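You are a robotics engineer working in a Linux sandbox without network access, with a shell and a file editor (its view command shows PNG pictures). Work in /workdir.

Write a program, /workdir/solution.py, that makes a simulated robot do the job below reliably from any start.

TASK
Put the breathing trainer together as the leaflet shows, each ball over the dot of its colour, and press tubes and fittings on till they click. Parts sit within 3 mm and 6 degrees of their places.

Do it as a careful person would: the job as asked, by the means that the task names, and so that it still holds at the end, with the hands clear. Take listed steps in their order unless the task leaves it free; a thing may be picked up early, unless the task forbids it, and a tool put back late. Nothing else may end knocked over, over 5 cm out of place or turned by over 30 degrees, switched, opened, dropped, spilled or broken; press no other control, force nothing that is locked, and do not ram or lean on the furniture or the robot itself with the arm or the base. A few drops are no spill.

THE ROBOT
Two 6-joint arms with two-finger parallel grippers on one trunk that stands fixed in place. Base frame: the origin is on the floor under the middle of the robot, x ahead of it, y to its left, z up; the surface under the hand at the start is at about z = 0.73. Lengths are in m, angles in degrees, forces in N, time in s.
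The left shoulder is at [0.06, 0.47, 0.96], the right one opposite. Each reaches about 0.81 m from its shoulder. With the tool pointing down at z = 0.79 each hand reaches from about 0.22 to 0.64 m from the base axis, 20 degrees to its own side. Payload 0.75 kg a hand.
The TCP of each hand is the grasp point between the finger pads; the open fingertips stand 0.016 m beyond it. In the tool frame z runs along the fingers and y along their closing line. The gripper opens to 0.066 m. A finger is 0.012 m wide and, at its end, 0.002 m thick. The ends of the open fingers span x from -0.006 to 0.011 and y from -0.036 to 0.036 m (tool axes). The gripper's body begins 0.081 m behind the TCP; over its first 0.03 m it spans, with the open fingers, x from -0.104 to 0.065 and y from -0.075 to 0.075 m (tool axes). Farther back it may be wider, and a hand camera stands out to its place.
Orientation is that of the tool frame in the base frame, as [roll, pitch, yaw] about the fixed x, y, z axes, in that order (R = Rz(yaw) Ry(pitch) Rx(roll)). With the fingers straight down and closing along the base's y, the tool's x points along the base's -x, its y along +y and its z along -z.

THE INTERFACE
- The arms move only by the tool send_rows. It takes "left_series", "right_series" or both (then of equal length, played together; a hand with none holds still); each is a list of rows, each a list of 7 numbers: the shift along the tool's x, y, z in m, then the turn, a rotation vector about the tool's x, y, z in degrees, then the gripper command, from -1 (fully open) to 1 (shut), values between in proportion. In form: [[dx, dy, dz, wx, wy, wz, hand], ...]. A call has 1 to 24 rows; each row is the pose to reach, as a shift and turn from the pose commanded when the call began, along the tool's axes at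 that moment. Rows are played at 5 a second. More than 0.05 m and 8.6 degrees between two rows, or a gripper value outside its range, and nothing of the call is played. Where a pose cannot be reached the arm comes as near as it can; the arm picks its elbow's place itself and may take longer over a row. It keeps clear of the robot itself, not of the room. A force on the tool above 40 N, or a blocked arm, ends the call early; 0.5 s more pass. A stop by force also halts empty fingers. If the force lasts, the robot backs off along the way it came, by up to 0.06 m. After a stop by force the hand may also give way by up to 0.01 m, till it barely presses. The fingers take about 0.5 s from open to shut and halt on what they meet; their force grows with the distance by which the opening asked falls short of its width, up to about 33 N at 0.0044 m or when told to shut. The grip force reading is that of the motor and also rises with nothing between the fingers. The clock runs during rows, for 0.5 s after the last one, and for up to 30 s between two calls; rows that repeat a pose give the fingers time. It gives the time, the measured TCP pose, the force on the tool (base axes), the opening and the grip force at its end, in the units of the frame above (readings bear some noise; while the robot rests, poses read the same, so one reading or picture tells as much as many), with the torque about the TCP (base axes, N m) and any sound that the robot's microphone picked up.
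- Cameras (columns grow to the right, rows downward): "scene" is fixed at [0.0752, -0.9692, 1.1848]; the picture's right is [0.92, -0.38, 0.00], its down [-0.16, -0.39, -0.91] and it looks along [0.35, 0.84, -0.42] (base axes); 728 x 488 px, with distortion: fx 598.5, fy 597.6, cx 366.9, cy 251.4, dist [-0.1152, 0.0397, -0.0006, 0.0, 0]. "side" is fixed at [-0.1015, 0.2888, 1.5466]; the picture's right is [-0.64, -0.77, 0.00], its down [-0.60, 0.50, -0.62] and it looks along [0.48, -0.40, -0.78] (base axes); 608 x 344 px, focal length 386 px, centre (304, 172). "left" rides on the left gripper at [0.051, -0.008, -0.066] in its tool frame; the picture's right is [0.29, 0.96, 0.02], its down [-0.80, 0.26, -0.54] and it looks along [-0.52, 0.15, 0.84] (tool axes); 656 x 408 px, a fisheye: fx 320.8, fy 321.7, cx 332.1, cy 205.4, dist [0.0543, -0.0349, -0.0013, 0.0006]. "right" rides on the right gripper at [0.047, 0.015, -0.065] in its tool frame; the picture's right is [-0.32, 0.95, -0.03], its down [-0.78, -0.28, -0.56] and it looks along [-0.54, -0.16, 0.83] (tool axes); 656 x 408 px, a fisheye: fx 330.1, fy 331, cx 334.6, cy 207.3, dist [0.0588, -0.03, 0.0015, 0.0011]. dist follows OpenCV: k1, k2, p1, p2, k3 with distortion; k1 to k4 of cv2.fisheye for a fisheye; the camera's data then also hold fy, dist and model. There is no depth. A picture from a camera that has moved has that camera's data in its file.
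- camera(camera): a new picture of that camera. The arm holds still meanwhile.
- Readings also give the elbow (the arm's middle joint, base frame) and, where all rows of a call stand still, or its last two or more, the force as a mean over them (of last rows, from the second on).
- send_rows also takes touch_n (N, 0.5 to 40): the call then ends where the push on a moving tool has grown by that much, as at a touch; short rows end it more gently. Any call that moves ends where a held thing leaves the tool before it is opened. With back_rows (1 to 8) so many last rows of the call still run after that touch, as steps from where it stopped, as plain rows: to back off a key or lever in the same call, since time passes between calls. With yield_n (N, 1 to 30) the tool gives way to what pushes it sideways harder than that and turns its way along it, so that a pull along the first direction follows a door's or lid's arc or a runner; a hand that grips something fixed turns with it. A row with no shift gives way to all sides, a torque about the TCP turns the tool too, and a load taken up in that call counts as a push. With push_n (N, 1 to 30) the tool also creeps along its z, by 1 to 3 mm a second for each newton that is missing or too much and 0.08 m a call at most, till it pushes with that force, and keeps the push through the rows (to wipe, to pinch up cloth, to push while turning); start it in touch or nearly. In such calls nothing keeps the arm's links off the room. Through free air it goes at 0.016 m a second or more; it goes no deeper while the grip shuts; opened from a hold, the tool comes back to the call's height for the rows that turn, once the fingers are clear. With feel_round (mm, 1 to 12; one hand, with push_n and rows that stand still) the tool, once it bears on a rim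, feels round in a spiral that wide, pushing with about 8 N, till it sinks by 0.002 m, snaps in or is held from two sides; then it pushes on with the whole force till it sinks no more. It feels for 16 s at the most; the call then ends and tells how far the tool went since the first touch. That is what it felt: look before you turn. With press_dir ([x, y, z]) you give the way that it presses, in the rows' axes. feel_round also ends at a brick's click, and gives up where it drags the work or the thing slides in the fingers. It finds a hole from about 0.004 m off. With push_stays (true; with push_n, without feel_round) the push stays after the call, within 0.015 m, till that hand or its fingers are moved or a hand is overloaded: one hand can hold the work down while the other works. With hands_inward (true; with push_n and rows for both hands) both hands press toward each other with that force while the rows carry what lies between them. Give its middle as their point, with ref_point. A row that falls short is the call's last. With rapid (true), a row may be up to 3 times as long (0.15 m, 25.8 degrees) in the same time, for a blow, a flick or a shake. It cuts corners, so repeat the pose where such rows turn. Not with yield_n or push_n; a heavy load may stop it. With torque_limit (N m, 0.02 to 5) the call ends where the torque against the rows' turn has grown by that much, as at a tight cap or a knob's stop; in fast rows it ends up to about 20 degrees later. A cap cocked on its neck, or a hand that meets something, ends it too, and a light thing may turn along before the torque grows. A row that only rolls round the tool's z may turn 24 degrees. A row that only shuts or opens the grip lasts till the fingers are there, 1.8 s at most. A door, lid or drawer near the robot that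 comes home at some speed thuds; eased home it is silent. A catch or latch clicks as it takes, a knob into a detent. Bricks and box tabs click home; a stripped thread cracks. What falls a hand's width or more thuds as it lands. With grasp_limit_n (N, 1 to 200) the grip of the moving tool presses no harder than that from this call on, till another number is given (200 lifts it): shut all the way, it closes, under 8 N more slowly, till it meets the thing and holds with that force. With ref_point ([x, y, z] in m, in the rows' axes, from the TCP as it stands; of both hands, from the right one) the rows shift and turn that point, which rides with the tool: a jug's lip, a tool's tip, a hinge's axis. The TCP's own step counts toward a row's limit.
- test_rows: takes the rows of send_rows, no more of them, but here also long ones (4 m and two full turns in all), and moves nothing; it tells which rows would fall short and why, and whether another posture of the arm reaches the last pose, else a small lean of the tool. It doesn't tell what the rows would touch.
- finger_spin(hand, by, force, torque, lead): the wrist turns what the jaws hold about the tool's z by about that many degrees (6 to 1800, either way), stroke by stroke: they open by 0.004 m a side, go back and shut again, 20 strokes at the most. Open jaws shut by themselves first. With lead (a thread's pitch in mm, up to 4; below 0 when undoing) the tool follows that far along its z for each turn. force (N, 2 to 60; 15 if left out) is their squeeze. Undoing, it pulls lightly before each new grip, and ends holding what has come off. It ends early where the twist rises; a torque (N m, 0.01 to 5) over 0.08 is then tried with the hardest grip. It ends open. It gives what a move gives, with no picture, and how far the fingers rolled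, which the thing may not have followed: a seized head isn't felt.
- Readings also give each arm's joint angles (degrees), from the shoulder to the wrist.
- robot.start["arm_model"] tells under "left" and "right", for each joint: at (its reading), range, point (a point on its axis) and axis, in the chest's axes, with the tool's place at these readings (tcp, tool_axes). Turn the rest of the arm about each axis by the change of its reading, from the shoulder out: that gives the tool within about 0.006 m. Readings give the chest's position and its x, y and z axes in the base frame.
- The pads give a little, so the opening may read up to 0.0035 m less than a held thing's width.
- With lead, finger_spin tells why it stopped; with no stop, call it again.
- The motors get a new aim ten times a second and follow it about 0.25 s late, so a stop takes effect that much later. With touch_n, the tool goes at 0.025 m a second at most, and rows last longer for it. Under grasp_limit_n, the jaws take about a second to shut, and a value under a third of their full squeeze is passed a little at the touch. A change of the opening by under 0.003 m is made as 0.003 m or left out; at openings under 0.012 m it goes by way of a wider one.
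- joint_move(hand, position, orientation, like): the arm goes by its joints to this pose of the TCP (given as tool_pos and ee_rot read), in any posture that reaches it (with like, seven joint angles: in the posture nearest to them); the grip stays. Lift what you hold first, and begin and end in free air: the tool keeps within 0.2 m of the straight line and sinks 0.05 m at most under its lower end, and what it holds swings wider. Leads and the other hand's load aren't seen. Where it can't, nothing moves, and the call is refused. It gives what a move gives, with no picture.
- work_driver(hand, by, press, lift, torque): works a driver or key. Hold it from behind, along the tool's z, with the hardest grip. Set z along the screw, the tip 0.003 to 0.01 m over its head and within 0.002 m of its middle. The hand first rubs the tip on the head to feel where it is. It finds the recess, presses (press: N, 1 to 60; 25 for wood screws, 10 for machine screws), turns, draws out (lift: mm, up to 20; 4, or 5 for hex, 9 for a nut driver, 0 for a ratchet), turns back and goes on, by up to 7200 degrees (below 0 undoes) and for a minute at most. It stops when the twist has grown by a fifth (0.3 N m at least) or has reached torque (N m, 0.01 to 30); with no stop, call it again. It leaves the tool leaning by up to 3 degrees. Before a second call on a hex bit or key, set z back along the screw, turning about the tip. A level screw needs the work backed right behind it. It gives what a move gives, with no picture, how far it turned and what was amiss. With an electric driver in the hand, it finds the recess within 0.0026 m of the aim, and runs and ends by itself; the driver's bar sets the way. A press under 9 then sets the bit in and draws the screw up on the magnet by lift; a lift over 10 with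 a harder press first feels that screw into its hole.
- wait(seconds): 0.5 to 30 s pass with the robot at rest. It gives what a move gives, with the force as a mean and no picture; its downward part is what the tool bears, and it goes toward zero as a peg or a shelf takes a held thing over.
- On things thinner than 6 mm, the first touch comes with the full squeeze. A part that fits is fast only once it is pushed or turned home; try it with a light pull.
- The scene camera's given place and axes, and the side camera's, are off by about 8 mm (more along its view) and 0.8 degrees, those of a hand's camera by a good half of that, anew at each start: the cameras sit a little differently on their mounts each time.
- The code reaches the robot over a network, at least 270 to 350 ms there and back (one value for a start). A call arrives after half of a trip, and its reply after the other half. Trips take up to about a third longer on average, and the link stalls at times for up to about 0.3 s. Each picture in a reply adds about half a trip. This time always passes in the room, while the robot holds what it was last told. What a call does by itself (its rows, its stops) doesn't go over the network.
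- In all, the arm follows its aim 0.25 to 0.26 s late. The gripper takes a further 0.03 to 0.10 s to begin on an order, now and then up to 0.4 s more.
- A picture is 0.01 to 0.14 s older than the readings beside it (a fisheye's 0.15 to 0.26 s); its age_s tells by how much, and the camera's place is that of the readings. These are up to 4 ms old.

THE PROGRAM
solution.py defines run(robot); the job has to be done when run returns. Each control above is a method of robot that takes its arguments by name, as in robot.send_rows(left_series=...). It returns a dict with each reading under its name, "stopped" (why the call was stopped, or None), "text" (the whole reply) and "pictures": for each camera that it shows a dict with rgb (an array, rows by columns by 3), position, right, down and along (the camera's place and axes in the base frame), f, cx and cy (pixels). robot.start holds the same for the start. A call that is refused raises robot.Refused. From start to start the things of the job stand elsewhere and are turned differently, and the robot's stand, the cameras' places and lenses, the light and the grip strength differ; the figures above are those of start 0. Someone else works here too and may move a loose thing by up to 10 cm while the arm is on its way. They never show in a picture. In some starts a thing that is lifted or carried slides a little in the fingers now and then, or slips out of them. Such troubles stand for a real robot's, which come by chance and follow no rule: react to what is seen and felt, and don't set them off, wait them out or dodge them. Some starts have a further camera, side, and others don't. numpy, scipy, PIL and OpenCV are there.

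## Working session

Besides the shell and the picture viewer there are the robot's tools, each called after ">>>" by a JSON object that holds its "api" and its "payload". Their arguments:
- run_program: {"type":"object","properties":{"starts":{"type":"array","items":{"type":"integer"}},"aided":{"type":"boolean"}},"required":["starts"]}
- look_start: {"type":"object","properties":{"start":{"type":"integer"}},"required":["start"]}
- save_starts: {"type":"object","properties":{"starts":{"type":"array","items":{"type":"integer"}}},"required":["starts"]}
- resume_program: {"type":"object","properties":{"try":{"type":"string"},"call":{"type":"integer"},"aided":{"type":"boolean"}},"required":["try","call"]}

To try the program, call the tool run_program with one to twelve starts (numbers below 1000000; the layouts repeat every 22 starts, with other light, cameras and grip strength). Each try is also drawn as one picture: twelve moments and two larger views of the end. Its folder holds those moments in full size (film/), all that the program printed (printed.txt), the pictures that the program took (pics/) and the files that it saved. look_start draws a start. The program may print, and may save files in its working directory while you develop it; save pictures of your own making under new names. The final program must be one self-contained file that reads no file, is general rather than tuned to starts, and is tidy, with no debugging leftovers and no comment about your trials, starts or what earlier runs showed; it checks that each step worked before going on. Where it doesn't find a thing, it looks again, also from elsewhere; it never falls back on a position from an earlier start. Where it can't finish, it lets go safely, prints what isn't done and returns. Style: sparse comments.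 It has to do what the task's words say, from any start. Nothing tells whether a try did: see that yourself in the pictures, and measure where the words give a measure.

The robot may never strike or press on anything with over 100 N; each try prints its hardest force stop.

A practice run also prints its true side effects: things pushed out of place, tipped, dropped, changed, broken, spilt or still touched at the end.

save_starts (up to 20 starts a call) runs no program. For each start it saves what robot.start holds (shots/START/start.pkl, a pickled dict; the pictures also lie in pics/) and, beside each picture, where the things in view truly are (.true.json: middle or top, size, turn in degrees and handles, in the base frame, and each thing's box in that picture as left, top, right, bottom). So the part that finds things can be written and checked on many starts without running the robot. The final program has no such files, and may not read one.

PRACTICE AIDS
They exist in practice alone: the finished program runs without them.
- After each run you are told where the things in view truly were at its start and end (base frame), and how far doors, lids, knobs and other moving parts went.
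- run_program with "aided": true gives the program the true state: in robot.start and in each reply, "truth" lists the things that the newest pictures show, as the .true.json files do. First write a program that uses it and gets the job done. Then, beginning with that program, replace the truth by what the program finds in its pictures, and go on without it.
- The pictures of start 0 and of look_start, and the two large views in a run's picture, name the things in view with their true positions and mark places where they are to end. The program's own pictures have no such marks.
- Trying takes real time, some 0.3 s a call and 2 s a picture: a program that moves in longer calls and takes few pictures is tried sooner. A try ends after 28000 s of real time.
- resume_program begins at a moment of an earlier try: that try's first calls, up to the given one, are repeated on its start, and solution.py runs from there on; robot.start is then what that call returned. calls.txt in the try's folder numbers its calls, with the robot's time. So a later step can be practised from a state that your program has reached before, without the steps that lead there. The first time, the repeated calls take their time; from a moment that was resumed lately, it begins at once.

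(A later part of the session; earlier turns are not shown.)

```bash
cd /workdir/src; cat f_calib.py g_find.py h_plan.py
```

```text
# ---------------------------------------------------------------- calibration

class Fingers(Shape):
    """The three straight edges of each fingertip's silhouette, with the fingers open."""
    CORNERS = np.array([[11.4, 15.5, -32.3], [5, 0.55, 0.8], [-4.8, 0, -0.7], [-21.5, 4.6, -47.3]])

    def __init__(self, gap):
        self.gap, self.height = gap, 0

    def lines(self, eye):
        for side in (1, -1):
            Q = (self.CORNERS + [0, self.gap / 2 / MM, 0]) * [1, side, 1]
            for a, b, n, margin in zip(Q, Q[1:], (14, 6, 16), (0.07, 0.25, 0.07)):
                P = a + (b - a) * np.linspace(margin, 1 - margin, n)[:, None]
                yield P, unit(b - a), P - Q.mean(0), -BRIGHT / 4

    def edges(self, eye):
        P, m, contrast, _ = self.raw_edges(eye / MM)
        return P * MM, m, contrast


def find_eye(arm, views):
    """Places the camera against the fingertips, from the brightest of several pictures at each pixel."""
    view = views[0].riding()
    view.rgb, view.maps, view.clear = np.max([v.rgb for v in views], 0), {}, view.lit
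    shape = Fingers(view.gap)
    moves = nudges(np.zeros(3), *[(12 * MM, 2 * MM)] * 3, None, None, None)
    T = moves[rate([view], shape, np.eye(4), moves, blur=5.0).argmax()]
    fit = Fit([view], shape, T, [6 * MM] * 3 + [0.4 * DEG] * 3, (8, 6, 4, 3, 2, 2), prior=np.eye(4))
    if fit.score > 0.3:
        arm.eye = inv(fit.T) @ arm.eye
    return fit


ARM_SPREAD = np.r_[np.array([0.5, 0.7, 0.7, 1.5, 1.5, 1.5]) * DEG, np.array([1e-3, 0.04, 0.1, 0.3, 0.3, 1e-3]) * DEG,
                   [2 * MM] * 3, [0.2 * DEG] * 3, [2 * MM] * 3, [0.3 * DEG] * 3]


def adjust(arms, sightings, epochs):
    """Joint errors, table height and size that make the base stand still within each epoch."""
    _, first, epochs = np.unique(epochs, return_index=True, return_inverse=True)
    seen = np.array([s.seen for s in sightings])
    places = [s.view.T @ s.seen for s in sightings]
    x0 = np.r_[np.zeros(24 * len(arms)), 0.73, 0.965,
               np.ravel([(*places[i][:2, 3], yaw_of(places[i])) for i in first])]
    q = np.array([s.view.q for s in sightings])
    owner = np.array([arms.index(s.view.arm) for s in sightings])
    weights = np.array([s.weights for s in sightings])
    n = 24 * len(arms)

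    def errors(x):
        cameras = np.zeros_like(seen)
        for k, arm in enumerate(arms):
            arm.calibrate(x[24 * k:24 * k + 24] * ARM_SPREAD)
            cameras[owner == k] = arm.pose(q[owner == k]) @ arm.eye
        spots = x[n + 2:].reshape(-1, 3)[epochs]
        expected = inv(cameras) @ shift(np.c_[spots[:, :2], np.full(len(spots), x[n])]) @ turn(2, spots[:, 2])
        miss = np.c_[expected[:, :3, 3] / x[n + 1] - seen[:, :3, 3], to_twist(expected @ inv(seen))[:, 3:]]
        return np.einsum("nij,nj->ni", weights, miss)

    def residuals(x):
        e = errors(x)
        size = (e ** 2).sum(1, keepdims=True) + 1e-9
        return np.r_[(e * np.sqrt(25 * np.log1p(size / 25) / size)).ravel(), x[:n], (x[n] - 0.73) / 0.01, (x[n + 1] - 0.965) / 0.04]

    solution = least_squares(residuals, x0, x_scale="jac", max_nfev=25)
    return 2 * solution.cost, solution.x, norm(errors(solution.x), axis=1)


def calibrate(arms, sightings):
    """Calibrates the arms, allowing for the base having been pushed between two pictures; gives the table's height."""
    epochs = np.array([s.epoch for s in sightings])
    best = adjust(arms, sightings, epochs)
    if (best[2] > 6).sum() > 1 or best[2][-1] > 6:
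        jumps = norm(np.diff([(s.view.T @ s.seen)[:2, 3] for s in sightings], axis=0), axis=1) * (np.diff(epochs) == 0)
        for k in np.argsort(-jumps)[:4]:
            split = epochs + (np.arange(len(epochs)) > k)
            trial = adjust(arms, sightings, split)
            if trial[0] + 30 < best[0]:
                best = (trial[0] + 30, *trial[1:])
                for s, epoch in zip(sightings, split):
                    s.epoch = epoch
    x = best[1]
    for k, arm in enumerate(arms):
        arm.calibrate(x[24 * k:24 * k + 24] * ARM_SPREAD)
    table, Shape.scale = x[24 * len(arms):][:2]
    return table, shift(*x[-3:-1], table) @ turn(2, x[-1])


class Sighting:
    """The base at unit size in one camera's frame, and how far to trust that."""

    def __init__(self, view, fit):
        self.view, self.T, self.epoch = view, fit.T, 0
        self.seen = inv(view.T) @ fit.T
        self.seen[:3, 3] /= Shape.scale
        lever = np.eye(6)
        lever[:3, 3:] = np.cross(np.eye(3), fit.T[:3, 3] - BASE.middle(fit.T)).T
        A = np.kron(np.eye(2), view.T[:3, :3].T) @ lever
        spread = A @ inv(fit.information + np.eye(6)) @ A.T + np.diag(np.square([0.5 * MM] * 3 + [0.12 * DEG] * 3))
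        self.weights = np.linalg.cholesky(inv(spread)).T


def sight_base(view, table):
    """The bare base's fit in one view, or None."""
    starts = scan([view], BASE, shift(0, 0, table), ((0.22, 0.66), (-0.36, 0.2)), np.arange(0, 360, 5) * DEG, 2,
                  table + BASE.size(PLATE), 3 * MM)
    fits = [Fit([view], BASE, T, [20 * MM] * 3 + [5 * DEG] * 3, (9, 6, 4, 3, 2, 2)) for T in starts]
    return max((f for f in fits if f.score > 0.5 and f.support > 70), key=lambda f: f.support, default=None)


# ---------------------------------------------------------------- finding the loose parts

BOARD = 5.5 * MM
RESTING = [15 * MM, 15 * MM, 2.5 * MM, 6 * DEG, 6 * DEG, 15 * DEG]
STILL = np.eye(4)[None]


def solid(things):
    return [thing for thing in things if thing[0] is not TUBE]


def lying(shape, z):
    """On its side along x, with its own y axis upright."""
    T = turn(1, (97 if shape is MOUTHPIECE else 90) * DEG) @ turn(2, np.pi / 2)
    return shift(0, 0, z - apply(T, shape.size(shape.corners))[:, 2].min()) @ shift(-shape.middle(T) * [1, 1, 0]) @ T


def guesses(views, shape, levels, area):
    """Ranked rough poses of the shape, for each way in which it may rest on each level."""
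    half, full, ways = np.arange(0, 180, 6) * DEG, np.arange(0, 360, 10) * DEG, []
    for z in levels:
        ways.append(scan(views, shape, shift(0, 0, z), area, half if shape in (HEAD, MOUTHPIECE) else [0.0], 20,
                         z + shape.size(shape.height) if shape in (SEAT, TUBE, MOUTHPIECE) else None))
        if shape in (TUBE, NECK, MOUTHPIECE):
            ways.append(scan(views, shape, lying(shape, z), area, half if shape is TUBE else full, 20))
        if shape is TUBE:
            ways.append(scan(views, TUBE_CORE, lying(TUBE, z), area, half, 20, cell=3 * MM))
    return [(rank, T) for rank, poses in enumerate(itertools.zip_longest(*ways)) for T in poses if T is not None]


def best_views(views, shape, T, count=4):
    def merit(view):
        eye = view.T[:3, 3] - shape.middle(T)
        return view.shows(apply(T, shape.size(shape.corners[::3]))).mean() ** 2 * unit(eye)[2] / norm(eye)
    ranked = sorted(((merit(v), k) for k, v in enumerate(views)), reverse=True)
    return [views[k] for m, k in ranked[:count] if m > 0.25 * ranked[0][0]]


def inside(shape, T):
    return shape.middle(T) + 4 * MM * np.r_[np.eye(3), -np.eye(3)]


def colour_at(views, P):
    """The median log colour at some points."""
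    seen = np.concatenate([sample(v.blurred(0.8), v.pixels(P))[v.shows(P)] for v in views])
    return np.log(np.median(seen, 0) + 5) if len(seen) else np.zeros(3)


def colour_name(colour):
    r, g, b = colour
    if r - g > 0.6 and r - b > 0.5:
        return "red"
    if min(r, g) - b > 0.6 and abs(r - g) < 0.45:
        return "yellow"
    return "green" if g - r > 0.35 and g - b > 0.1 else None


def colour_order(views, spots):
    """The names of the three colours as they show at three spots."""
    colours = [colour_at(views, p + 2.5 * MM * np.r_[np.eye(3), -np.eye(3)] * [1, 1, 0]) for p in spots]
    return max(itertools.permutations(COLOURS), key=lambda names: sum(unit(COLOURS[n]) @ c for n, c in zip(names, colours)))


def tube_score(views, T):
    """High only where both flanks, the end bands and the tint all show."""
    support, seen = np.zeros(3), np.array([15, 15, 50.0])
    for view in views:
        P, X, step, contrast = outline(view, TUBE, T)
        offset, strength, clear = measure(view, X, step, contrast, 2)
        kind = np.where(contrast.any(1), P[:, :2] @ P[0, :2] > 0, 2)
        support += np.bincount(kind, strength * np.exp(-0.5 * (offset / 0.8) ** 2), 3)
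        seen += np.bincount(kind, clear, 3)
    flank, other_flank, bands = support / seen
    return (1.2 + 0.3 * abs(T[2, 2])) * np.cbrt(min(flank, other_flank) * bands * rate(views, TUBE_CORE, T, STILL, 3.5)[0])


def refine(views, shape, T, spread=RESTING, reaches=(7, 5, 3, 2, 2), tilts=()):
    """The best fit from starts near T; a ball has to have its colour, too."""
    starts = [T]
    if shape is TUBE and abs(T[2, 2]) < 0.5:
        starts = T @ nudges(np.zeros(3), None, None, (8 * MM, 4 * MM), None, None, None)
    elif shape is TUBE:
        starts = T @ nudges(np.zeros(3), (4 * MM, 4 * MM), (4 * MM, 4 * MM), None, None, None, None)
    elif shape in (SEAT, FILTER):
        about = shift(shape.size(0.7 * shape.height * EZ)) @ turn(2, np.arange(0, 360, 60) * DEG)
        starts += [S for tilt in tilts for S in T @ about @ turn(0, tilt) @ inv(about)]
    fits = [Fit(views, shape, start, spread, reaches) for start in starts]
    fit = max(fits, key=lambda f: f.score - 0.2 * angle_between(f.T[:3, 2], T[:3, 2]))
    if isinstance(shape, Ball):
        fit.score *= BALLS.get(colour_name(colour_at(views, inside(shape, fit.T)))) is shape
    return fit


def legibility(views, T):
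    """How well the lettering on the head reads if the head lies at T."""
    ink = np.zeros((32, 272), np.float32)
    for word, first, last in LETTERING:
        glyphs = cv2.putText(np.zeros((80, 400), np.uint8), word, (10, 60), cv2.FONT_HERSHEY_SIMPLEX, 2, 255, 8)
        x, y, w, h = cv2.boundingRect(glyphs)
        ink[6:26, 136 + 2 * first:136 + 2 * last] = cv2.resize(glyphs[y:y + h, x:x + w], (2 * (last - first), 20))
    top = np.stack(np.broadcast_arrays(np.arange(-72, 72, 0.5), np.arange(11, -11, -0.5)[:, None], HEAD.height), -1)
    top = apply(T, HEAD.size(top))

    def detail(image):
        return cv2.GaussianBlur(image, (0, 0), 1.5) - cv2.GaussianBlur(image, (0, 0), 10, sigmaY=1.5)

    seen = [detail(sample(v.blurred(0.3)[..., 0], v.pixels(top))) * cv2.erode(np.float32(v.shows(top)), np.ones((5, 31)))
            for v in views]
    return sum(cv2.matchTemplate(image, detail(ink), cv2.TM_CCORR_NORMED).max() for image in seen)


def overlap(a, b):
    (shape, T), (other, pose) = a, b
    spine = apply(T, shape.size(np.outer(np.linspace(0.15, 0.85, 8) * shape.height, EZ)))
    return other.distance(apply(inv(pose), spine)).min() < 4 * MM


def candidates(views, shape, count, poses, taken):
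    """Scored fits from ranked rough poses, going on past the first few until so many are sure."""
    sure = []
    for rank, T in poses:
        if rank >= count + 3 and len(sure) >= count:
            break
        near = [] if any(overlap((shape, T), other) for other in taken + sure * (rank > 2)) else best_views(views, shape, T)
        if near:
            fit = refine(near, shape, T, tilts=[17 * DEG])
            score = (tube_score(near, fit.T) if shape is TUBE else fit.score) * (1 if len(near) > 1 else 0.75)
            if score > 0.44 and not any(overlap((shape, fit.T), other) for other in sure):
                sure.append((shape, fit.T))
            yield score, shape, fit.T, near


def find_parts(views, wanted, table, area, taken, known=()):
    """Poses for as many of the wanted shapes as show, each in a place of its own; the clear ones come last."""
    found, wanted = [], list(wanted)
    for clear in (False, True):
        fits = []
        for shape in dict.fromkeys(s for s in wanted if (s is TUBE) == clear):
            poses = [(0, T) for s, T in known if s is shape] + guesses(views, shape, [table, table + BOARD], area)
            fits += candidates(views, shape, wanted.count(shape), poses, taken + found)
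        for score, shape, T, near in sorted(fits, key=lambda f: -f[0]):
            if shape in wanted and score > 0.37 and not any(overlap((shape, T), other) for other in taken + found):
                if shape is HEAD and legibility(near, T) < legibility(near, T @ turn(2, np.pi)):
                    T = T @ turn(2, np.pi)
                wanted.remove(shape)
                found.append((shape, T))
        views = [v.without(solid(found)) for v in views]
    return found


def find_fixtures(views, table):
    """The two boards and the leaflet."""
    found = []
    for shape, area in zip(BOARDS, (((0.28, 0.58), (-0.1, 0.34)), ((0.28, 0.6), (-0.54, -0.12)))):
        plate = Shape(shape.pieces[:1], shape.contrast)
        starts = scan(views, plate, shift(0, 0, table), area, np.arange(-36, 37, 2) * DEG, 3, cell=3 * MM)
        fits = [Fit(views, plate, T, [10 * MM, 10 * MM, MM, 0.2 * DEG, 0.2 * DEG, 3 * DEG], (5, 3, 2)) for T in starts]
        found += [(shape, f.T) for f in sorted(fits, key=lambda f: -f.score)[:1] if f.score > 0.3]
    T = shift(0.61, -0.13, table) @ turn(2, -np.pi / 2) @ turn(0, 60 * DEG) @ shift(0, 0.1485, 0)
    moves = nudges(T[:3, 3], (0.13, 0.01), (0.225, 0.0125), None, None, None, (16 * DEG, 4 * DEG))
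    T = moves[rate(views, LEAFLET, T, moves, 6.0).argmax()] @ T
    fit = Fit(views, LEAFLET, T, [20 * MM, 20 * MM, 3 * MM, 0.3 * DEG, DEG, 4 * DEG], (9, 6, 4, 3))
    return found + [(LEAFLET, fit.T) if fit.score > 0.35 else UNSEEN[1]]


# ---------------------------------------------------------------- planning

STAND = Shape([Piece(740, 835, 400, 900, corner=0, at=(-208, 0))], ANY, scale=1.0), np.eye(4)
UNSEEN = [(Shape([Piece(0, 855, 900, corner=0)], ANY, scale=1.0), np.eye(4)),
          (Shape([Piece(-50, 0, 170, 900, corner=0)], ANY, scale=1.0), shift(0.58, 0, 0.87) @ turn(1, -60 * DEG))]
OTHER_HAND = Shape([Piece(-85, 0, 34, 68, corner=0, top=(8, 38)), Piece(-155, -70, 95, 80, corner=30, at=(-24, 0)),
                    Piece(-260, -150, 42)], ANY, scale=1.0)
FOREARM = Shape([Piece(0, 300, 45)], ANY, scale=1.0)
PALM = np.array([*[(x, y, -101, 22) for x in (-17, 9) for y in (-60, -30, 0, 30, 60)],
                 *[(x, y, z, r) for x, z, r in ((51, -85, 18), (-90, -122, 23), (-98, -138, 23)) for y in (-10, 10)],
                 (35, 0, -105, 20), (-58, 0, -128, 26), *[(-4, 0, -z, 35) for z in (135, 175, 215, 245)]]) * MM
SIGHT = np.array([0, -0.27, 1])
LIFTS = np.array([0, 12, 35, 70]) * MM


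def soft(x, hard, easy):
    """A cost that is zero from `easy` up, one at `hard`, and endless below."""
    return np.where(x >= hard, np.clip((easy - x) / (easy - hard), 0, 1) ** 2, np.inf)


def strain(q):
    """Cost of a posture near a joint limit, a stretched elbow or a straight wrist."""
    limits = soft(np.minimum(q - JOINT_LOW, JOINT_HIGH - q), 4 * DEG, 16 * DEG).sum(-1)
    wrist = np.abs(q[..., 4])
    return (limits + soft(q[..., 2], 36 * DEG, 62 * DEG) + soft(wrist, 10 * DEG, 30 * DEG)
            + soft(-wrist, -102 * DEG, -92 * DEG) + soft(-np.abs(q[..., 3]), -np.pi, -0.5))


def hand_spheres(gap):
    fingers = []
    for depth in (0, 6, 13, 21, 30, 40, 52, 62, 72, 85):
        x0, x1, *ys = (np.interp(depth, list(FINGER), column) for column in np.transpose(list(FINGER.values())))
        fingers += [(x * MM, side * (gap / 2 + y * MM), -depth * MM, 0)
                    for x in np.linspace(x0, x1, 2 + int((x1 - x0) / 14)) for y in ys for side in (1, -1)]
    return np.r_[fingers, PALM]


def part_spheres(shape, T):
    P = [(p.low + (p.high - p.low) * u)[::2] for p in shape.pieces for u in np.linspace(0, 1, 2 + int(np.ptp(p.z) / 20))]
    sole = shape.pieces[0]
    P = np.concatenate(P + [sole.low[::2] * [1, u, 1] for u in np.arange(0, 0.9, 14 / sole.half[0, 1])])
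    return np.c_[apply(T, shape.size(P)), np.zeros(len(P))]


class Space:
    """The table and the things that a hand has to keep off."""

    def __init__(self, table, things):
        self.table, self.things = table, [STAND, *things]

    def clearance(self, T, spheres, far=40 * MM):
        P = apply(T.reshape(-1, 4, 4), spheres[:, :3])
        r = np.broadcast_to(spheres[:, 3], P.shape[:2])
        d = np.minimum(P[..., 2] - r - self.table, far)
        for shape, pose in self.things:
            box = apply(pose, shape.size(shape.corners))
            low, high = box.min(0) - far, box.max(0) + far
            near = P[..., 2] - r < high[2]
            for k in (0, 1):
                near &= (P[..., k] + r > low[k]) & (P[..., k] - r < high[k])
            d[near] = np.minimum(d[near], shape.distance(apply(inv(pose), P[near])) - r[near])
        return d.min(1).reshape(T.shape[:-2])

    def descent(self, arm, T, spheres, lifts=LIFTS):
        """Cost of coming straight down to each pose, and the posture at the bottom."""
        path = shift(np.outer(lifts, EZ))[:, None] @ T.reshape(-1, 4, 4)
        Q = arm.postures(path)
        cost = strain(Q).max(0) + soft(-np.abs(np.diff(Q, axis=0)).max((0, -1)), -40 * DEG, -20 * DEG)
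        q, cost = Q[0, np.arange(len(cost)), cost.argmin(1)], cost.min(1)
        for lifted in path:
            ok = np.isfinite(cost)
            cost[ok] += soft(self.clearance(lifted[ok], spheres, 10 * MM), 0, 7 * MM) * 1.5
        return cost.reshape(T.shape[:-2]), q.reshape(*T.shape[:-2], 6)

    def hidden(self, eyes, point):
        """From 0 to 1, how nearly something stands between each eye and the point."""
        rays = point + unit(eyes - point)[:, None] * np.arange(0.03, 0.2, 0.012)[:, None]
        return np.clip(1 - self.clearance(shift(rays), np.zeros((1, 4))).min(1) / (10 * MM), 0, 1)

    def viewpoint(self, arm, point, distance, dislike):
        """A posture that has the point in the clear part of the hand's picture, or None; `dislike` rates camera places."""
        round_, lean = (a.ravel() for a in np.meshgrid(np.arange(0, 360, 20) * DEG, np.arange(3, 65, 10) * DEG))
        eyes = shift(point) @ turn(2, round_) @ turn(1, np.pi + lean) @ shift(0, 0, -distance)
        sight = along(arm.eye[:3, 3], arm.eye[:3, :3] @ SIGHT, EX)
        T = eyes[:, None] @ turn(2, np.arange(0, 360, 20) * DEG) @ inv(sight)
        Q = arm.postures(T)
        cost = strain(Q) + np.nan_to_num(0.1 * np.abs(Q - arm.q).sum(-1) + 0.3 * np.abs(Q[..., 5]))
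        cost += dislike(eyes[:, :3, 3])[:, None, None]
        ok = np.isfinite(cost).any(-1)
        cost[ok] += soft(self.clearance(T[ok], hand_spheres(WIDEST)), 20 * MM, 35 * MM)[:, None]
        best = np.unravel_index(cost.argmin(), cost.shape)
        return Q[best] if np.isfinite(cost[best]) else None

    def passable(self, arm, route, spheres):
        path = np.concatenate([np.linspace(a, b, int(np.abs(b - a).max() / (2 * DEG)) + 2) for a, b in zip(route, route[1:])])
        T = arm.pose(path)
        room = self.clearance(T, spheres)
        gone = np.r_[0, np.cumsum(norm(np.diff(T[:, :3, 3], axis=0), axis=1))]
        wanted = np.minimum(room[0] + 0.15 * gone, room[-1] + 0.15 * (gone[-1] - gone))
        return (room > np.minimum(wanted - 4 * MM, 22 * MM)).all()

    def route(self, arm, goal, spheres):
        """Postures to pass through on the way to the goal."""
        start, up = arm.q, -np.eye(6)[1] * DEG
        options = [[]]
        for a in (6, 12, 20, 30):
            options += [[(start + goal) / 2 + 1.5 * a * up], [goal + a * up], [start + a * up]]
            options += [[start + a * up, goal + b * up] for b in (6, 12, 20, 30)]
        dice = np.random.default_rng(0)
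        for _ in range(150):
            options.append([q + dice.normal(size=6) * [5, 8, 10, 15, 15, 15] * DEG + 15 * up for q in (start, goal)])
        for vias in options:
            if all(np.isfinite(strain(q)) for q in vias) and self.passable(arm, [start, *vias, goal], spheres):
                return [*vias, goal]
        raise Trouble("no free way for the hand")


def grips(shape, upright):
    """Hand poses on a part, by height and tilt along the first axis and by turn along the second, and a cost for each row."""
    hold = HOLDS[shape]
    tilts = np.arange(-50, 51, 10) if upright else np.r_[np.arange(-110, -29, 10), np.arange(30, 111, 10)]
    rank, tilt = (a.ravel() for a in np.meshgrid(range(len(hold.heights)), tilts * DEG))
    G = shift(shape.size(np.outer(np.take(hold.heights, rank), EZ))) @ turn(1, np.pi + tilt) @ shift(0, 0, hold.depth * MM)
    spins = {HEAD: [0, 180], MOUTHPIECE: [90, 270]}.get(shape, range(0, 360, 15))
    return shift(shape.size([*hold.at, 0])) @ turn(2, np.array(spins) * DEG) @ G[:, None], 0.37 * tilt ** 2 + 0.2 * rank ** 2


def likenesses(shape):
    """The turns of a part that leave it looking the same."""
    if shape in (HEAD, BASE):
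        return np.eye(4)[None]
    spins = turn(2, np.arange(0, 360, 180 if shape is MOUTHPIECE else 15) * DEG)
    if isinstance(shape, Ball):
        middle = shift(shape.middle(np.eye(4)))
        return (middle @ spins[:, None] @ turn(1, np.arange(-60, 61, 15) * DEG) @ inv(middle)).reshape(-1, 4, 4)
    return spins
```

```bash
cd /workdir/src; cat i_bench.py j_scout.py
```

```text
# ---------------------------------------------------------------- moving and looking

class Bench:
    """The two arms and what is known to stand on the table; things are pairs of a shape and a pose."""

    def __init__(self, robot):
        self.robot = robot
        self.arms = [Arm(robot, side) for side in ("left", "right")]
        self.table, self.base = 0.73, None
        self.fixtures, self.loose, self.fitted = list(UNSEEN), [], []
        self.shunned, self.handled, self.settled = [], False, 0
        self.dice = np.random.default_rng(0)

    def trainer(self, base=None):
        base = self.base if base is None else base
        if base is None or any(arm.held and arm.held[0] is BASE for arm in self.arms):
            return []
        return [(BASE, base), *[(shape, base @ home) for shape, home in self.fitted]]

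    def on_table(self, T):
        return shift(*T[:2, 3], self.table) @ turn(2, yaw_of(T))

    def clicks(self):
        return sum(arm.clicks for arm in self.arms)

    def other(self, arm):
        return self.arms[arm is self.arms[0]]

    def space(self, arm=None, but=None):
        """What this arm has to keep off; with no arm given, what is on the table."""
        things = self.fixtures + self.loose + self.trainer()
        if arm:
            other = self.other(arm)
            things += [(OTHER_HAND, other.pose()), (FOREARM, other.root @ chain(other.q)[0])]
            things += [(other.held[0], other.pose() @ other.held[1])] if other.held else []
        return Space(self.table, [t for t in things if t[1] is not but])

    def swing(self, arm, q, halvings=4):
        try:
            arm.swing(q)
        except self.robot.Refused:
            if not halvings:
                raise
            self.swing(arm, (arm.q + q) / 2, halvings - 1)
            self.swing(arm, q, halvings - 1)
        if arm.stopped:
            raise Trouble("a move was stopped")

    def travel(self, arm, goal):
        if not np.isfinite(goal).all():
            raise Trouble("out of reach")
        spheres = hand_spheres(arm.gap)
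        for q in self.space(arm).route(arm, goal, np.r_[spheres, part_spheres(*arm.held)] if arm.held else spheres):
            self.swing(arm, q)

    @staticmethod
    def parked(arm):
        return np.abs(arm.q - arm.rest).max() < 4 * DEG

    def park(self, arm):
        if not self.parked(arm):
            self.travel(arm, arm.rest)

    def picture(self, arm):
        arm.note(self.robot.wait(seconds=0.5))
        arm.check_grip()
        return View(self.robot.camera(camera=arm.side)["pictures"][arm.side], arm)

    def look(self, arm, sights):
        """Pictures of (point, distance, direction) sights, one by one, as far as the arm can get them."""
        self.park(self.other(arm))
        for point, distance, way in sights:
            q = self.space(arm).viewpoint(arm, point, distance, lambda eyes: 3 * angle_between(point - eyes, np.array(way)))
            if q is not None:
                self.travel(arm, q)
                arm.open(WIDEST)
                yield self.picture(arm)

    def look_round(self, arm, point, distance, leans):
        """Pictures of a point, leaning by so much along and across the arm's reach."""
        return self.look(arm, [(point, distance, arm.outward(point, *lean) - EZ) for lean in leans])


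# ---------------------------------------------------------------- finding and measuring

SURVEY = {"left": [(0.33, 0.27), (0.55, 0.30), (0.46, 0.15), (0.60, 0.08), (0.33, 0.02)],
          "right": [(0.32, -0.44), (0.50, -0.42), (0.50, -0.17), (0.33, -0.17)]}
AREAS = {"left": ((0.19, 0.75), (-0.3, 0.5)), "right": ((0.19, 0.68), (-0.62, 0.1))}
TABLE = (0.19, 0.8), (-0.62, 0.56)
STOCK = {"left": [SEAT] * 3 + [TUBE] * 3 + list(BALLS.values()), "right": [HEAD, FILTER, NECK, MOUTHPIECE]}
STANDING = [3 * MM, 3 * MM, 1.5 * MM, 0.3 * DEG, 0.3 * DEG, 2 * DEG]
GRIPPED = [1.5 * MM, 0.4 * MM, 1.5 * MM, 0.8 * DEG, 3 * DEG, 0.8 * DEG]


def facing(view, thing, others):
    """The view without the solid things that stand in front of this one."""
    def distance(shape, T):
        return np.inf if shape is BASE else norm(shape.middle(T) - view.T[:3, 3])
    return view.without([other for other in solid(others) if distance(*other) < distance(*thing)])


def grip_doubt(hand, shape, held):
    """How a part may have moved in the fingers, its roll about its own axis included."""
    roll = doubt(hand @ held, [0] * 5 + [4 * DEG * (shape is MOUTHPIECE)])
    return doubt(hand @ shift(0, 0, -HOLDS[shape].depth * MM), GRIPPED) + roll


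def levelled(shape, T):
    """The pose set upright if it nearly is."""
    if angle_between(T[:3, 2], EZ) > (2 if shape is HEAD else 7) * DEG:
        return T
    return along(shape.middle(T), EZ, T[:3, 0]) @ shift(-shape.middle(np.eye(4)))


class Scout(Bench):
    def overview(self, arm, scatter):
        spots = SURVEY[arm.side] + self.dice.normal(size=2) * scatter
        return list(self.look(arm, [(np.r_[at, self.table], 0.34, (0.1, 0, -1)) for at in spots]))

    def survey(self, scatter):
        """Calibrates both arms on the base and finds everything; gives the colours of the dots."""
        views = []
        for arm in self.arms:
            views += [self.picture(arm)] + self.overview(arm, scatter)
            find_eye(arm, [v for v in views if v.arm is arm])
            for view in views:
                view.place()
            fit = next(filter(None, (sight_base(v, self.table) for v in reversed(views))), None)
            if not fit:
                raise Trouble("the base is not in sight")
            views += self.look_round(arm, raised(fit.T, 30 * MM)[:3, 3], 0.25, ((0, 0), (0.7, 0), (0.4, 0.6), (0.4, -0.6)))
        sightings = [Sighting(v, fit) for v, fit in ((v, sight_base(v, self.table)) for v in views) if fit]
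        dots = [colour_order([s.view], apply(s.T, BASE.size(np.c_[DOTS, [PLATE] * 3]))) for s in sightings]
        self.table, self.base = calibrate(self.arms, sightings)
        for view in views:
            view.place()
        self.fixtures = find_fixtures([v.without(self.trainer()) for v in views], self.table)
        for arm in reversed(self.arms):
            missing = self.take_stock([v for v in views if v.arm is arm], STOCK[arm.side], AREAS[arm.side])
            for _ in range(2):
                missing = missing and self.take_stock(self.overview(arm, 0.03), missing, AREAS[arm.side])
        return max(dots, key=dots.count)

    def unfitted(self, shape):
        return sum(stock.count(shape) for stock in STOCK.values()) - sum(s is shape for s, _ in self.fitted)

    def take_stock(self, views, shapes, area):
        """Finds the loose parts of these shapes anew; gives the shapes of which some do not show."""
        wanted = [shape for shape in dict.fromkeys(shapes) for _ in range(self.unfitted(shape))]
        screens = [STAND, *[t for t in self.fixtures if t[0] is LEAFLET], *solid(self.trainer())]
        rest = [t for t in self.loose if t[0] not in shapes]
        self.loose = rest + find_parts([v.without(screens) for v in views], wanted, self.table, area, self.trainer() + rest, self.loose)
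        mark_('stock', loose=self.loose)
        return [shape for shape in shapes if sum(s is shape for s, _ in self.loose) < self.unfitted(shape)]

    def assembly(self):
        return Assembly([(BASE, np.eye(4)), *self.fitted], [SEAT, *BALLS.values()])

    def sight_trainer(self, view, T):
        """The trainer's fit near T, or None."""
        shape = self.assembly()
        moves = nudges(BASE.middle(T), (12 * MM, 3 * MM), (12 * MM, 3 * MM), None, None, None, (6 * DEG, 2 * DEG))
        fit = max((Fit([view], shape, S, STANDING, (7, 4, 3, 2, 2), prior=self.on_table(S))
                   for S in (T, moves[rate([view], shape, T, moves, 4.0).argmax()] @ T)), key=lambda f: f.score)
        mark_('base', shape=BASE, T0=T, T=fit.T, score=fit.score, seen=fit.seen, arm=view.arm, fitted=self.fitted)
        return fit if fit.score > 0.38 and fit.support > 30 else None

    def find_base(self, arm):
        levels = [PLATE] + [134] * (not self.unfitted(HEAD))
        for view in self.look_round(arm, raised(self.base, 50 * MM)[:3, 3], 0.3, ((0.2, 0), (0.6, 0.5), (0.6, -0.5))):
            area = np.add.outer(self.base[:2, 3], [-0.14, 0.14])
            starts = [T for z in levels for T in scan([view], self.assembly(), shift(0, 0, self.table), area,
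                                                      np.arange(0, 360, 5) * DEG, 3, self.table + BASE.size(z), 3 * MM)]
            fits = [fit for fit in (self.sight_trainer(view, T) for T in [self.base, *starts]) if fit and fit.support > 60]
            if any(fit.score > 0.47 for fit in fits):
                self.base = max(fits, key=lambda f: f.score).T
                return
        raise Trouble("the base is not in sight")

    def sight_part(self, view, shape, T):
        """The pose of a resting part near T."""
        if view.shows(apply(T, shape.size(shape.corners))).mean() < 0.35:
            return T
        long_ = shape in (BASE, HEAD) or abs(T[2, 2]) < 0.7
        moves = nudges(shape.middle(T), (10 * MM, 2 * MM), (10 * MM, 2 * MM), None, None, None, long_ and (6 * DEG, 3 * DEG))
        fits = [refine([view], shape, S, [5 * MM, 5 * MM, 1.5 * MM, 2 * DEG, 2 * DEG, 10 * DEG])
                for S in (T, moves[rate([view], shape, T, moves, 3.0).argmax()] @ T)]
        fit = fits[int(fits[1].score > fits[0].score + 0.03)]
        mark_('sight', shape=shape, T0=T, T=fit.T, score=fit.score, seen=fit.seen, arm=view.arm)
        if fit.score < (0.2 if shape is SEAT else 0.27):
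            raise Trouble("the part is no longer there")
        return levelled(shape, fit.T)

    def sight_held(self, arm, view):
        """Updates how the part lies in the fingers, where it may have slid or swivelled."""
        shape, held = arm.held
        view, pivot = view.riding(), -HOLDS[shape].depth * MM * EZ

        def settled(T):
            bundle = Bundle([(view, shape, T, [1])], pivot, [2 * grip_doubt(shift(-pivot), shape, T)], (9, 6, 4, 3, 2, 2))
            return bundle.score, bundle.move([1]) @ T

        score, T = first = settled(held)
        slides = nudges(pivot, (12 * MM, 2 * MM), None, (12 * MM, 2 * MM), None, (24 * DEG, 3 * DEG), None)
        for twist in sorted(nudges(pivot, None, None, None, (5 * DEG, 5 * DEG), None, (5 * DEG, 5 * DEG)), key=np.trace)[::-1]:
            other = settled(slides[rate([view], shape, twist @ held, slides, 4.0).argmax()] @ twist @ held)
            if other[0] > max(score, 1.15 * first[0] + 0.05):
                score, T = other
            if score > 0.35:
                break
        mark_('held', shape=shape, T0=held, T=T, score=score, seen=round(first[0], 2), arm=arm)
        if score > 0.22:
            arm.held = shape, T

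    def post_observer(self, arm, joint, views):
        """Brings the free hand's camera to where it adds most to these views of a joint."""
        other, aim = self.other(arm), 0.6 * joint + 0.4 * raised(self.base, 20 * MM)[:3, 3]
        space = self.space(other)
        space.things.append((OTHER_HAND, shift(joint - (arm.pose() @ arm.held[1])[:3, 3] - 15 * MM * EZ) @ arm.pose()))

        def across(eyes):
            rays = unit(eyes - joint)
            return np.eye(3) - rays[..., None] * rays[..., None, :]

        def dislike(eyes):
            spread = inv(sum(across(v.T[:3, 3]) for v in views) + across(eyes) + 0.15 * np.eye(3))
            labels = np.mean([space.hidden(eyes, p) for p in apply(self.base, BASE.size(np.c_[DOTS, [PLATE] * 3]))], 0)
            stale = sum(angle_between(eyes - joint, v.T[:3, 3] - joint) < 30 * DEG for v in views)
            return spread[:, 0, 0] + spread[:, 1, 1] + 2.5 * space.hidden(eyes, joint) + labels + stale

        q = space.viewpoint(other, aim, 0.21, dislike)
        if q is not None:
            self.travel(other, q)
            other.open(WIDEST)

    def observe(self, arm, joint, thing, views, count):
        """Views from the free hand, each placed by the base, until there are so many in all."""
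        other, tried, good = self.other(arm), list(views), []
        hand = [apply(arm.pose(), P) for P in (*finger_hulls(arm.gap), PALM[:10, :3] * [1.8, 1.3, 0.9])]
        while len(views + good) < count and len(tried) < count + 1:
            if len(tried) > len(views) or self.parked(other):
                self.post_observer(arm, joint, tried)
            view = self.picture(other).cover(*hand)
            fit = self.sight_trainer(view.without(solid([thing])), self.base)
            tried.append(view)
            if fit:
                view.T = self.base @ inv(fit.T) @ view.T
                good.append(view)
        return good

    def align(self, arm, joint, count):
        """Measures the held part against the trainer, from so many directions; the joint is given on the base."""
        own = self.picture(arm)
        self.sight_held(arm, own)
        shape, pose = thing = arm.held[0], arm.pose() @ arm.held[1]
        fit = self.sight_trainer(own.without(solid([thing])), self.base)
        self.base = fit.T if fit else self.base
        useful = fit and own.shows(apply(pose, shape.size(shape.pieces[0].low))).mean() > 0.15
        others = self.observe(arm, apply(self.base, joint), thing, [own] if useful else [], count)
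        if not fit and not others:
            raise Trouble("the base is no longer there")
        pivot, terms = pose[:3, 3], []
        grip, hand, *cameras = np.eye(2 + len(others))
        for view, camera in zip([own, *others], [-hand, *cameras]):
            terms.append((facing(view, thing, self.trainer()), *thing, camera + grip + hand))
            if fit or view is not own:
                terms.append((view.without(solid([thing])), self.assembly(), self.base, camera))
        start = np.zeros(6 * len(grip))
        if not fit:
            moves = nudges(pivot, (10 * MM, MM), (10 * MM, MM), (2 * MM, 2 * MM), None, None, None)
            start[6:9] = moves[rate([facing(v, thing, things) for v in others], shape, pose, moves, 2.5).argmax(), :3, 3]
        doubts = [grip_doubt(shift(-pivot) @ arm.pose(), *arm.held), *[doubt(np.eye(4), STANDING)] * (len(grip) - 1)]
        bundle = Bundle(terms, pivot, doubts, (6, 4, 3, 2, 2), start)
        mark_('joint', shape=shape, T0=pose, T=bundle.move(grip + hand) @ pose, arm=arm, base=self.base, fitted=self.fitted, x=bundle.x, after=bundle.move(-hand) @ self.base, tally=[t for t, term in zip(bundle.tally, terms) if term[2] is pose], cams=[(v.arm.side, v.index, inv(bundle.move(c)) @ v.T) for v, c in zip([own, *others], [-hand, *cameras])])
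        arm.held = shape, inv(arm.pose()) @ bundle.move(grip) @ pose
        self.base = bundle.move(-hand) @ self.base

    def shows_home(self, view, shape, home):
        """Whether a view shows the part in its place."""
        base = self.sight_trainer(view.without(solid([(shape, self.base @ home)])), self.base)
        if not base:
            return False
        T = base.T @ home
        view = facing(view, (shape, T), self.trainer(base.T))
        if isinstance(shape, Ball):
            mark_('home', shape=shape, T0=T, T=T, score=0, seen=colour_at([view], inside(shape, T)), arm=view.arm)
            return BALLS.get(colour_name(colour_at([view], inside(shape, T)))) is shape
        fit = Fit([view], shape, raised(T, 2 * MM), [MM, MM, 2 * MM, DEG, DEG, DEG], (5, 3, 2, 2))
        score = tube_score([view], fit.T) if shape is TUBE else fit.score
        mark_('home', shape=shape, T0=T, T=fit.T, score=score, seen=fit.seen, arm=view.arm)
        return score > 0.3 and norm((fit.T - T)[:3, 3] * [1, 1, 0.5]) < 3.5 * MM

    def at_home(self, arm, shape, home):
        """Whether the part is in its place, as seen from where the hands are or else from round about."""
        point = shape.middle(self.base @ home)
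        views = itertools.chain((self.picture(a) for a in self.arms if not self.parked(a)),
                                self.look_round(arm, point, 0.2, ((0.7, 0), (0.5, 0.6), (0.5, -0.6))))
        return any(self.shows_home(view, shape, home) for view in views)
```

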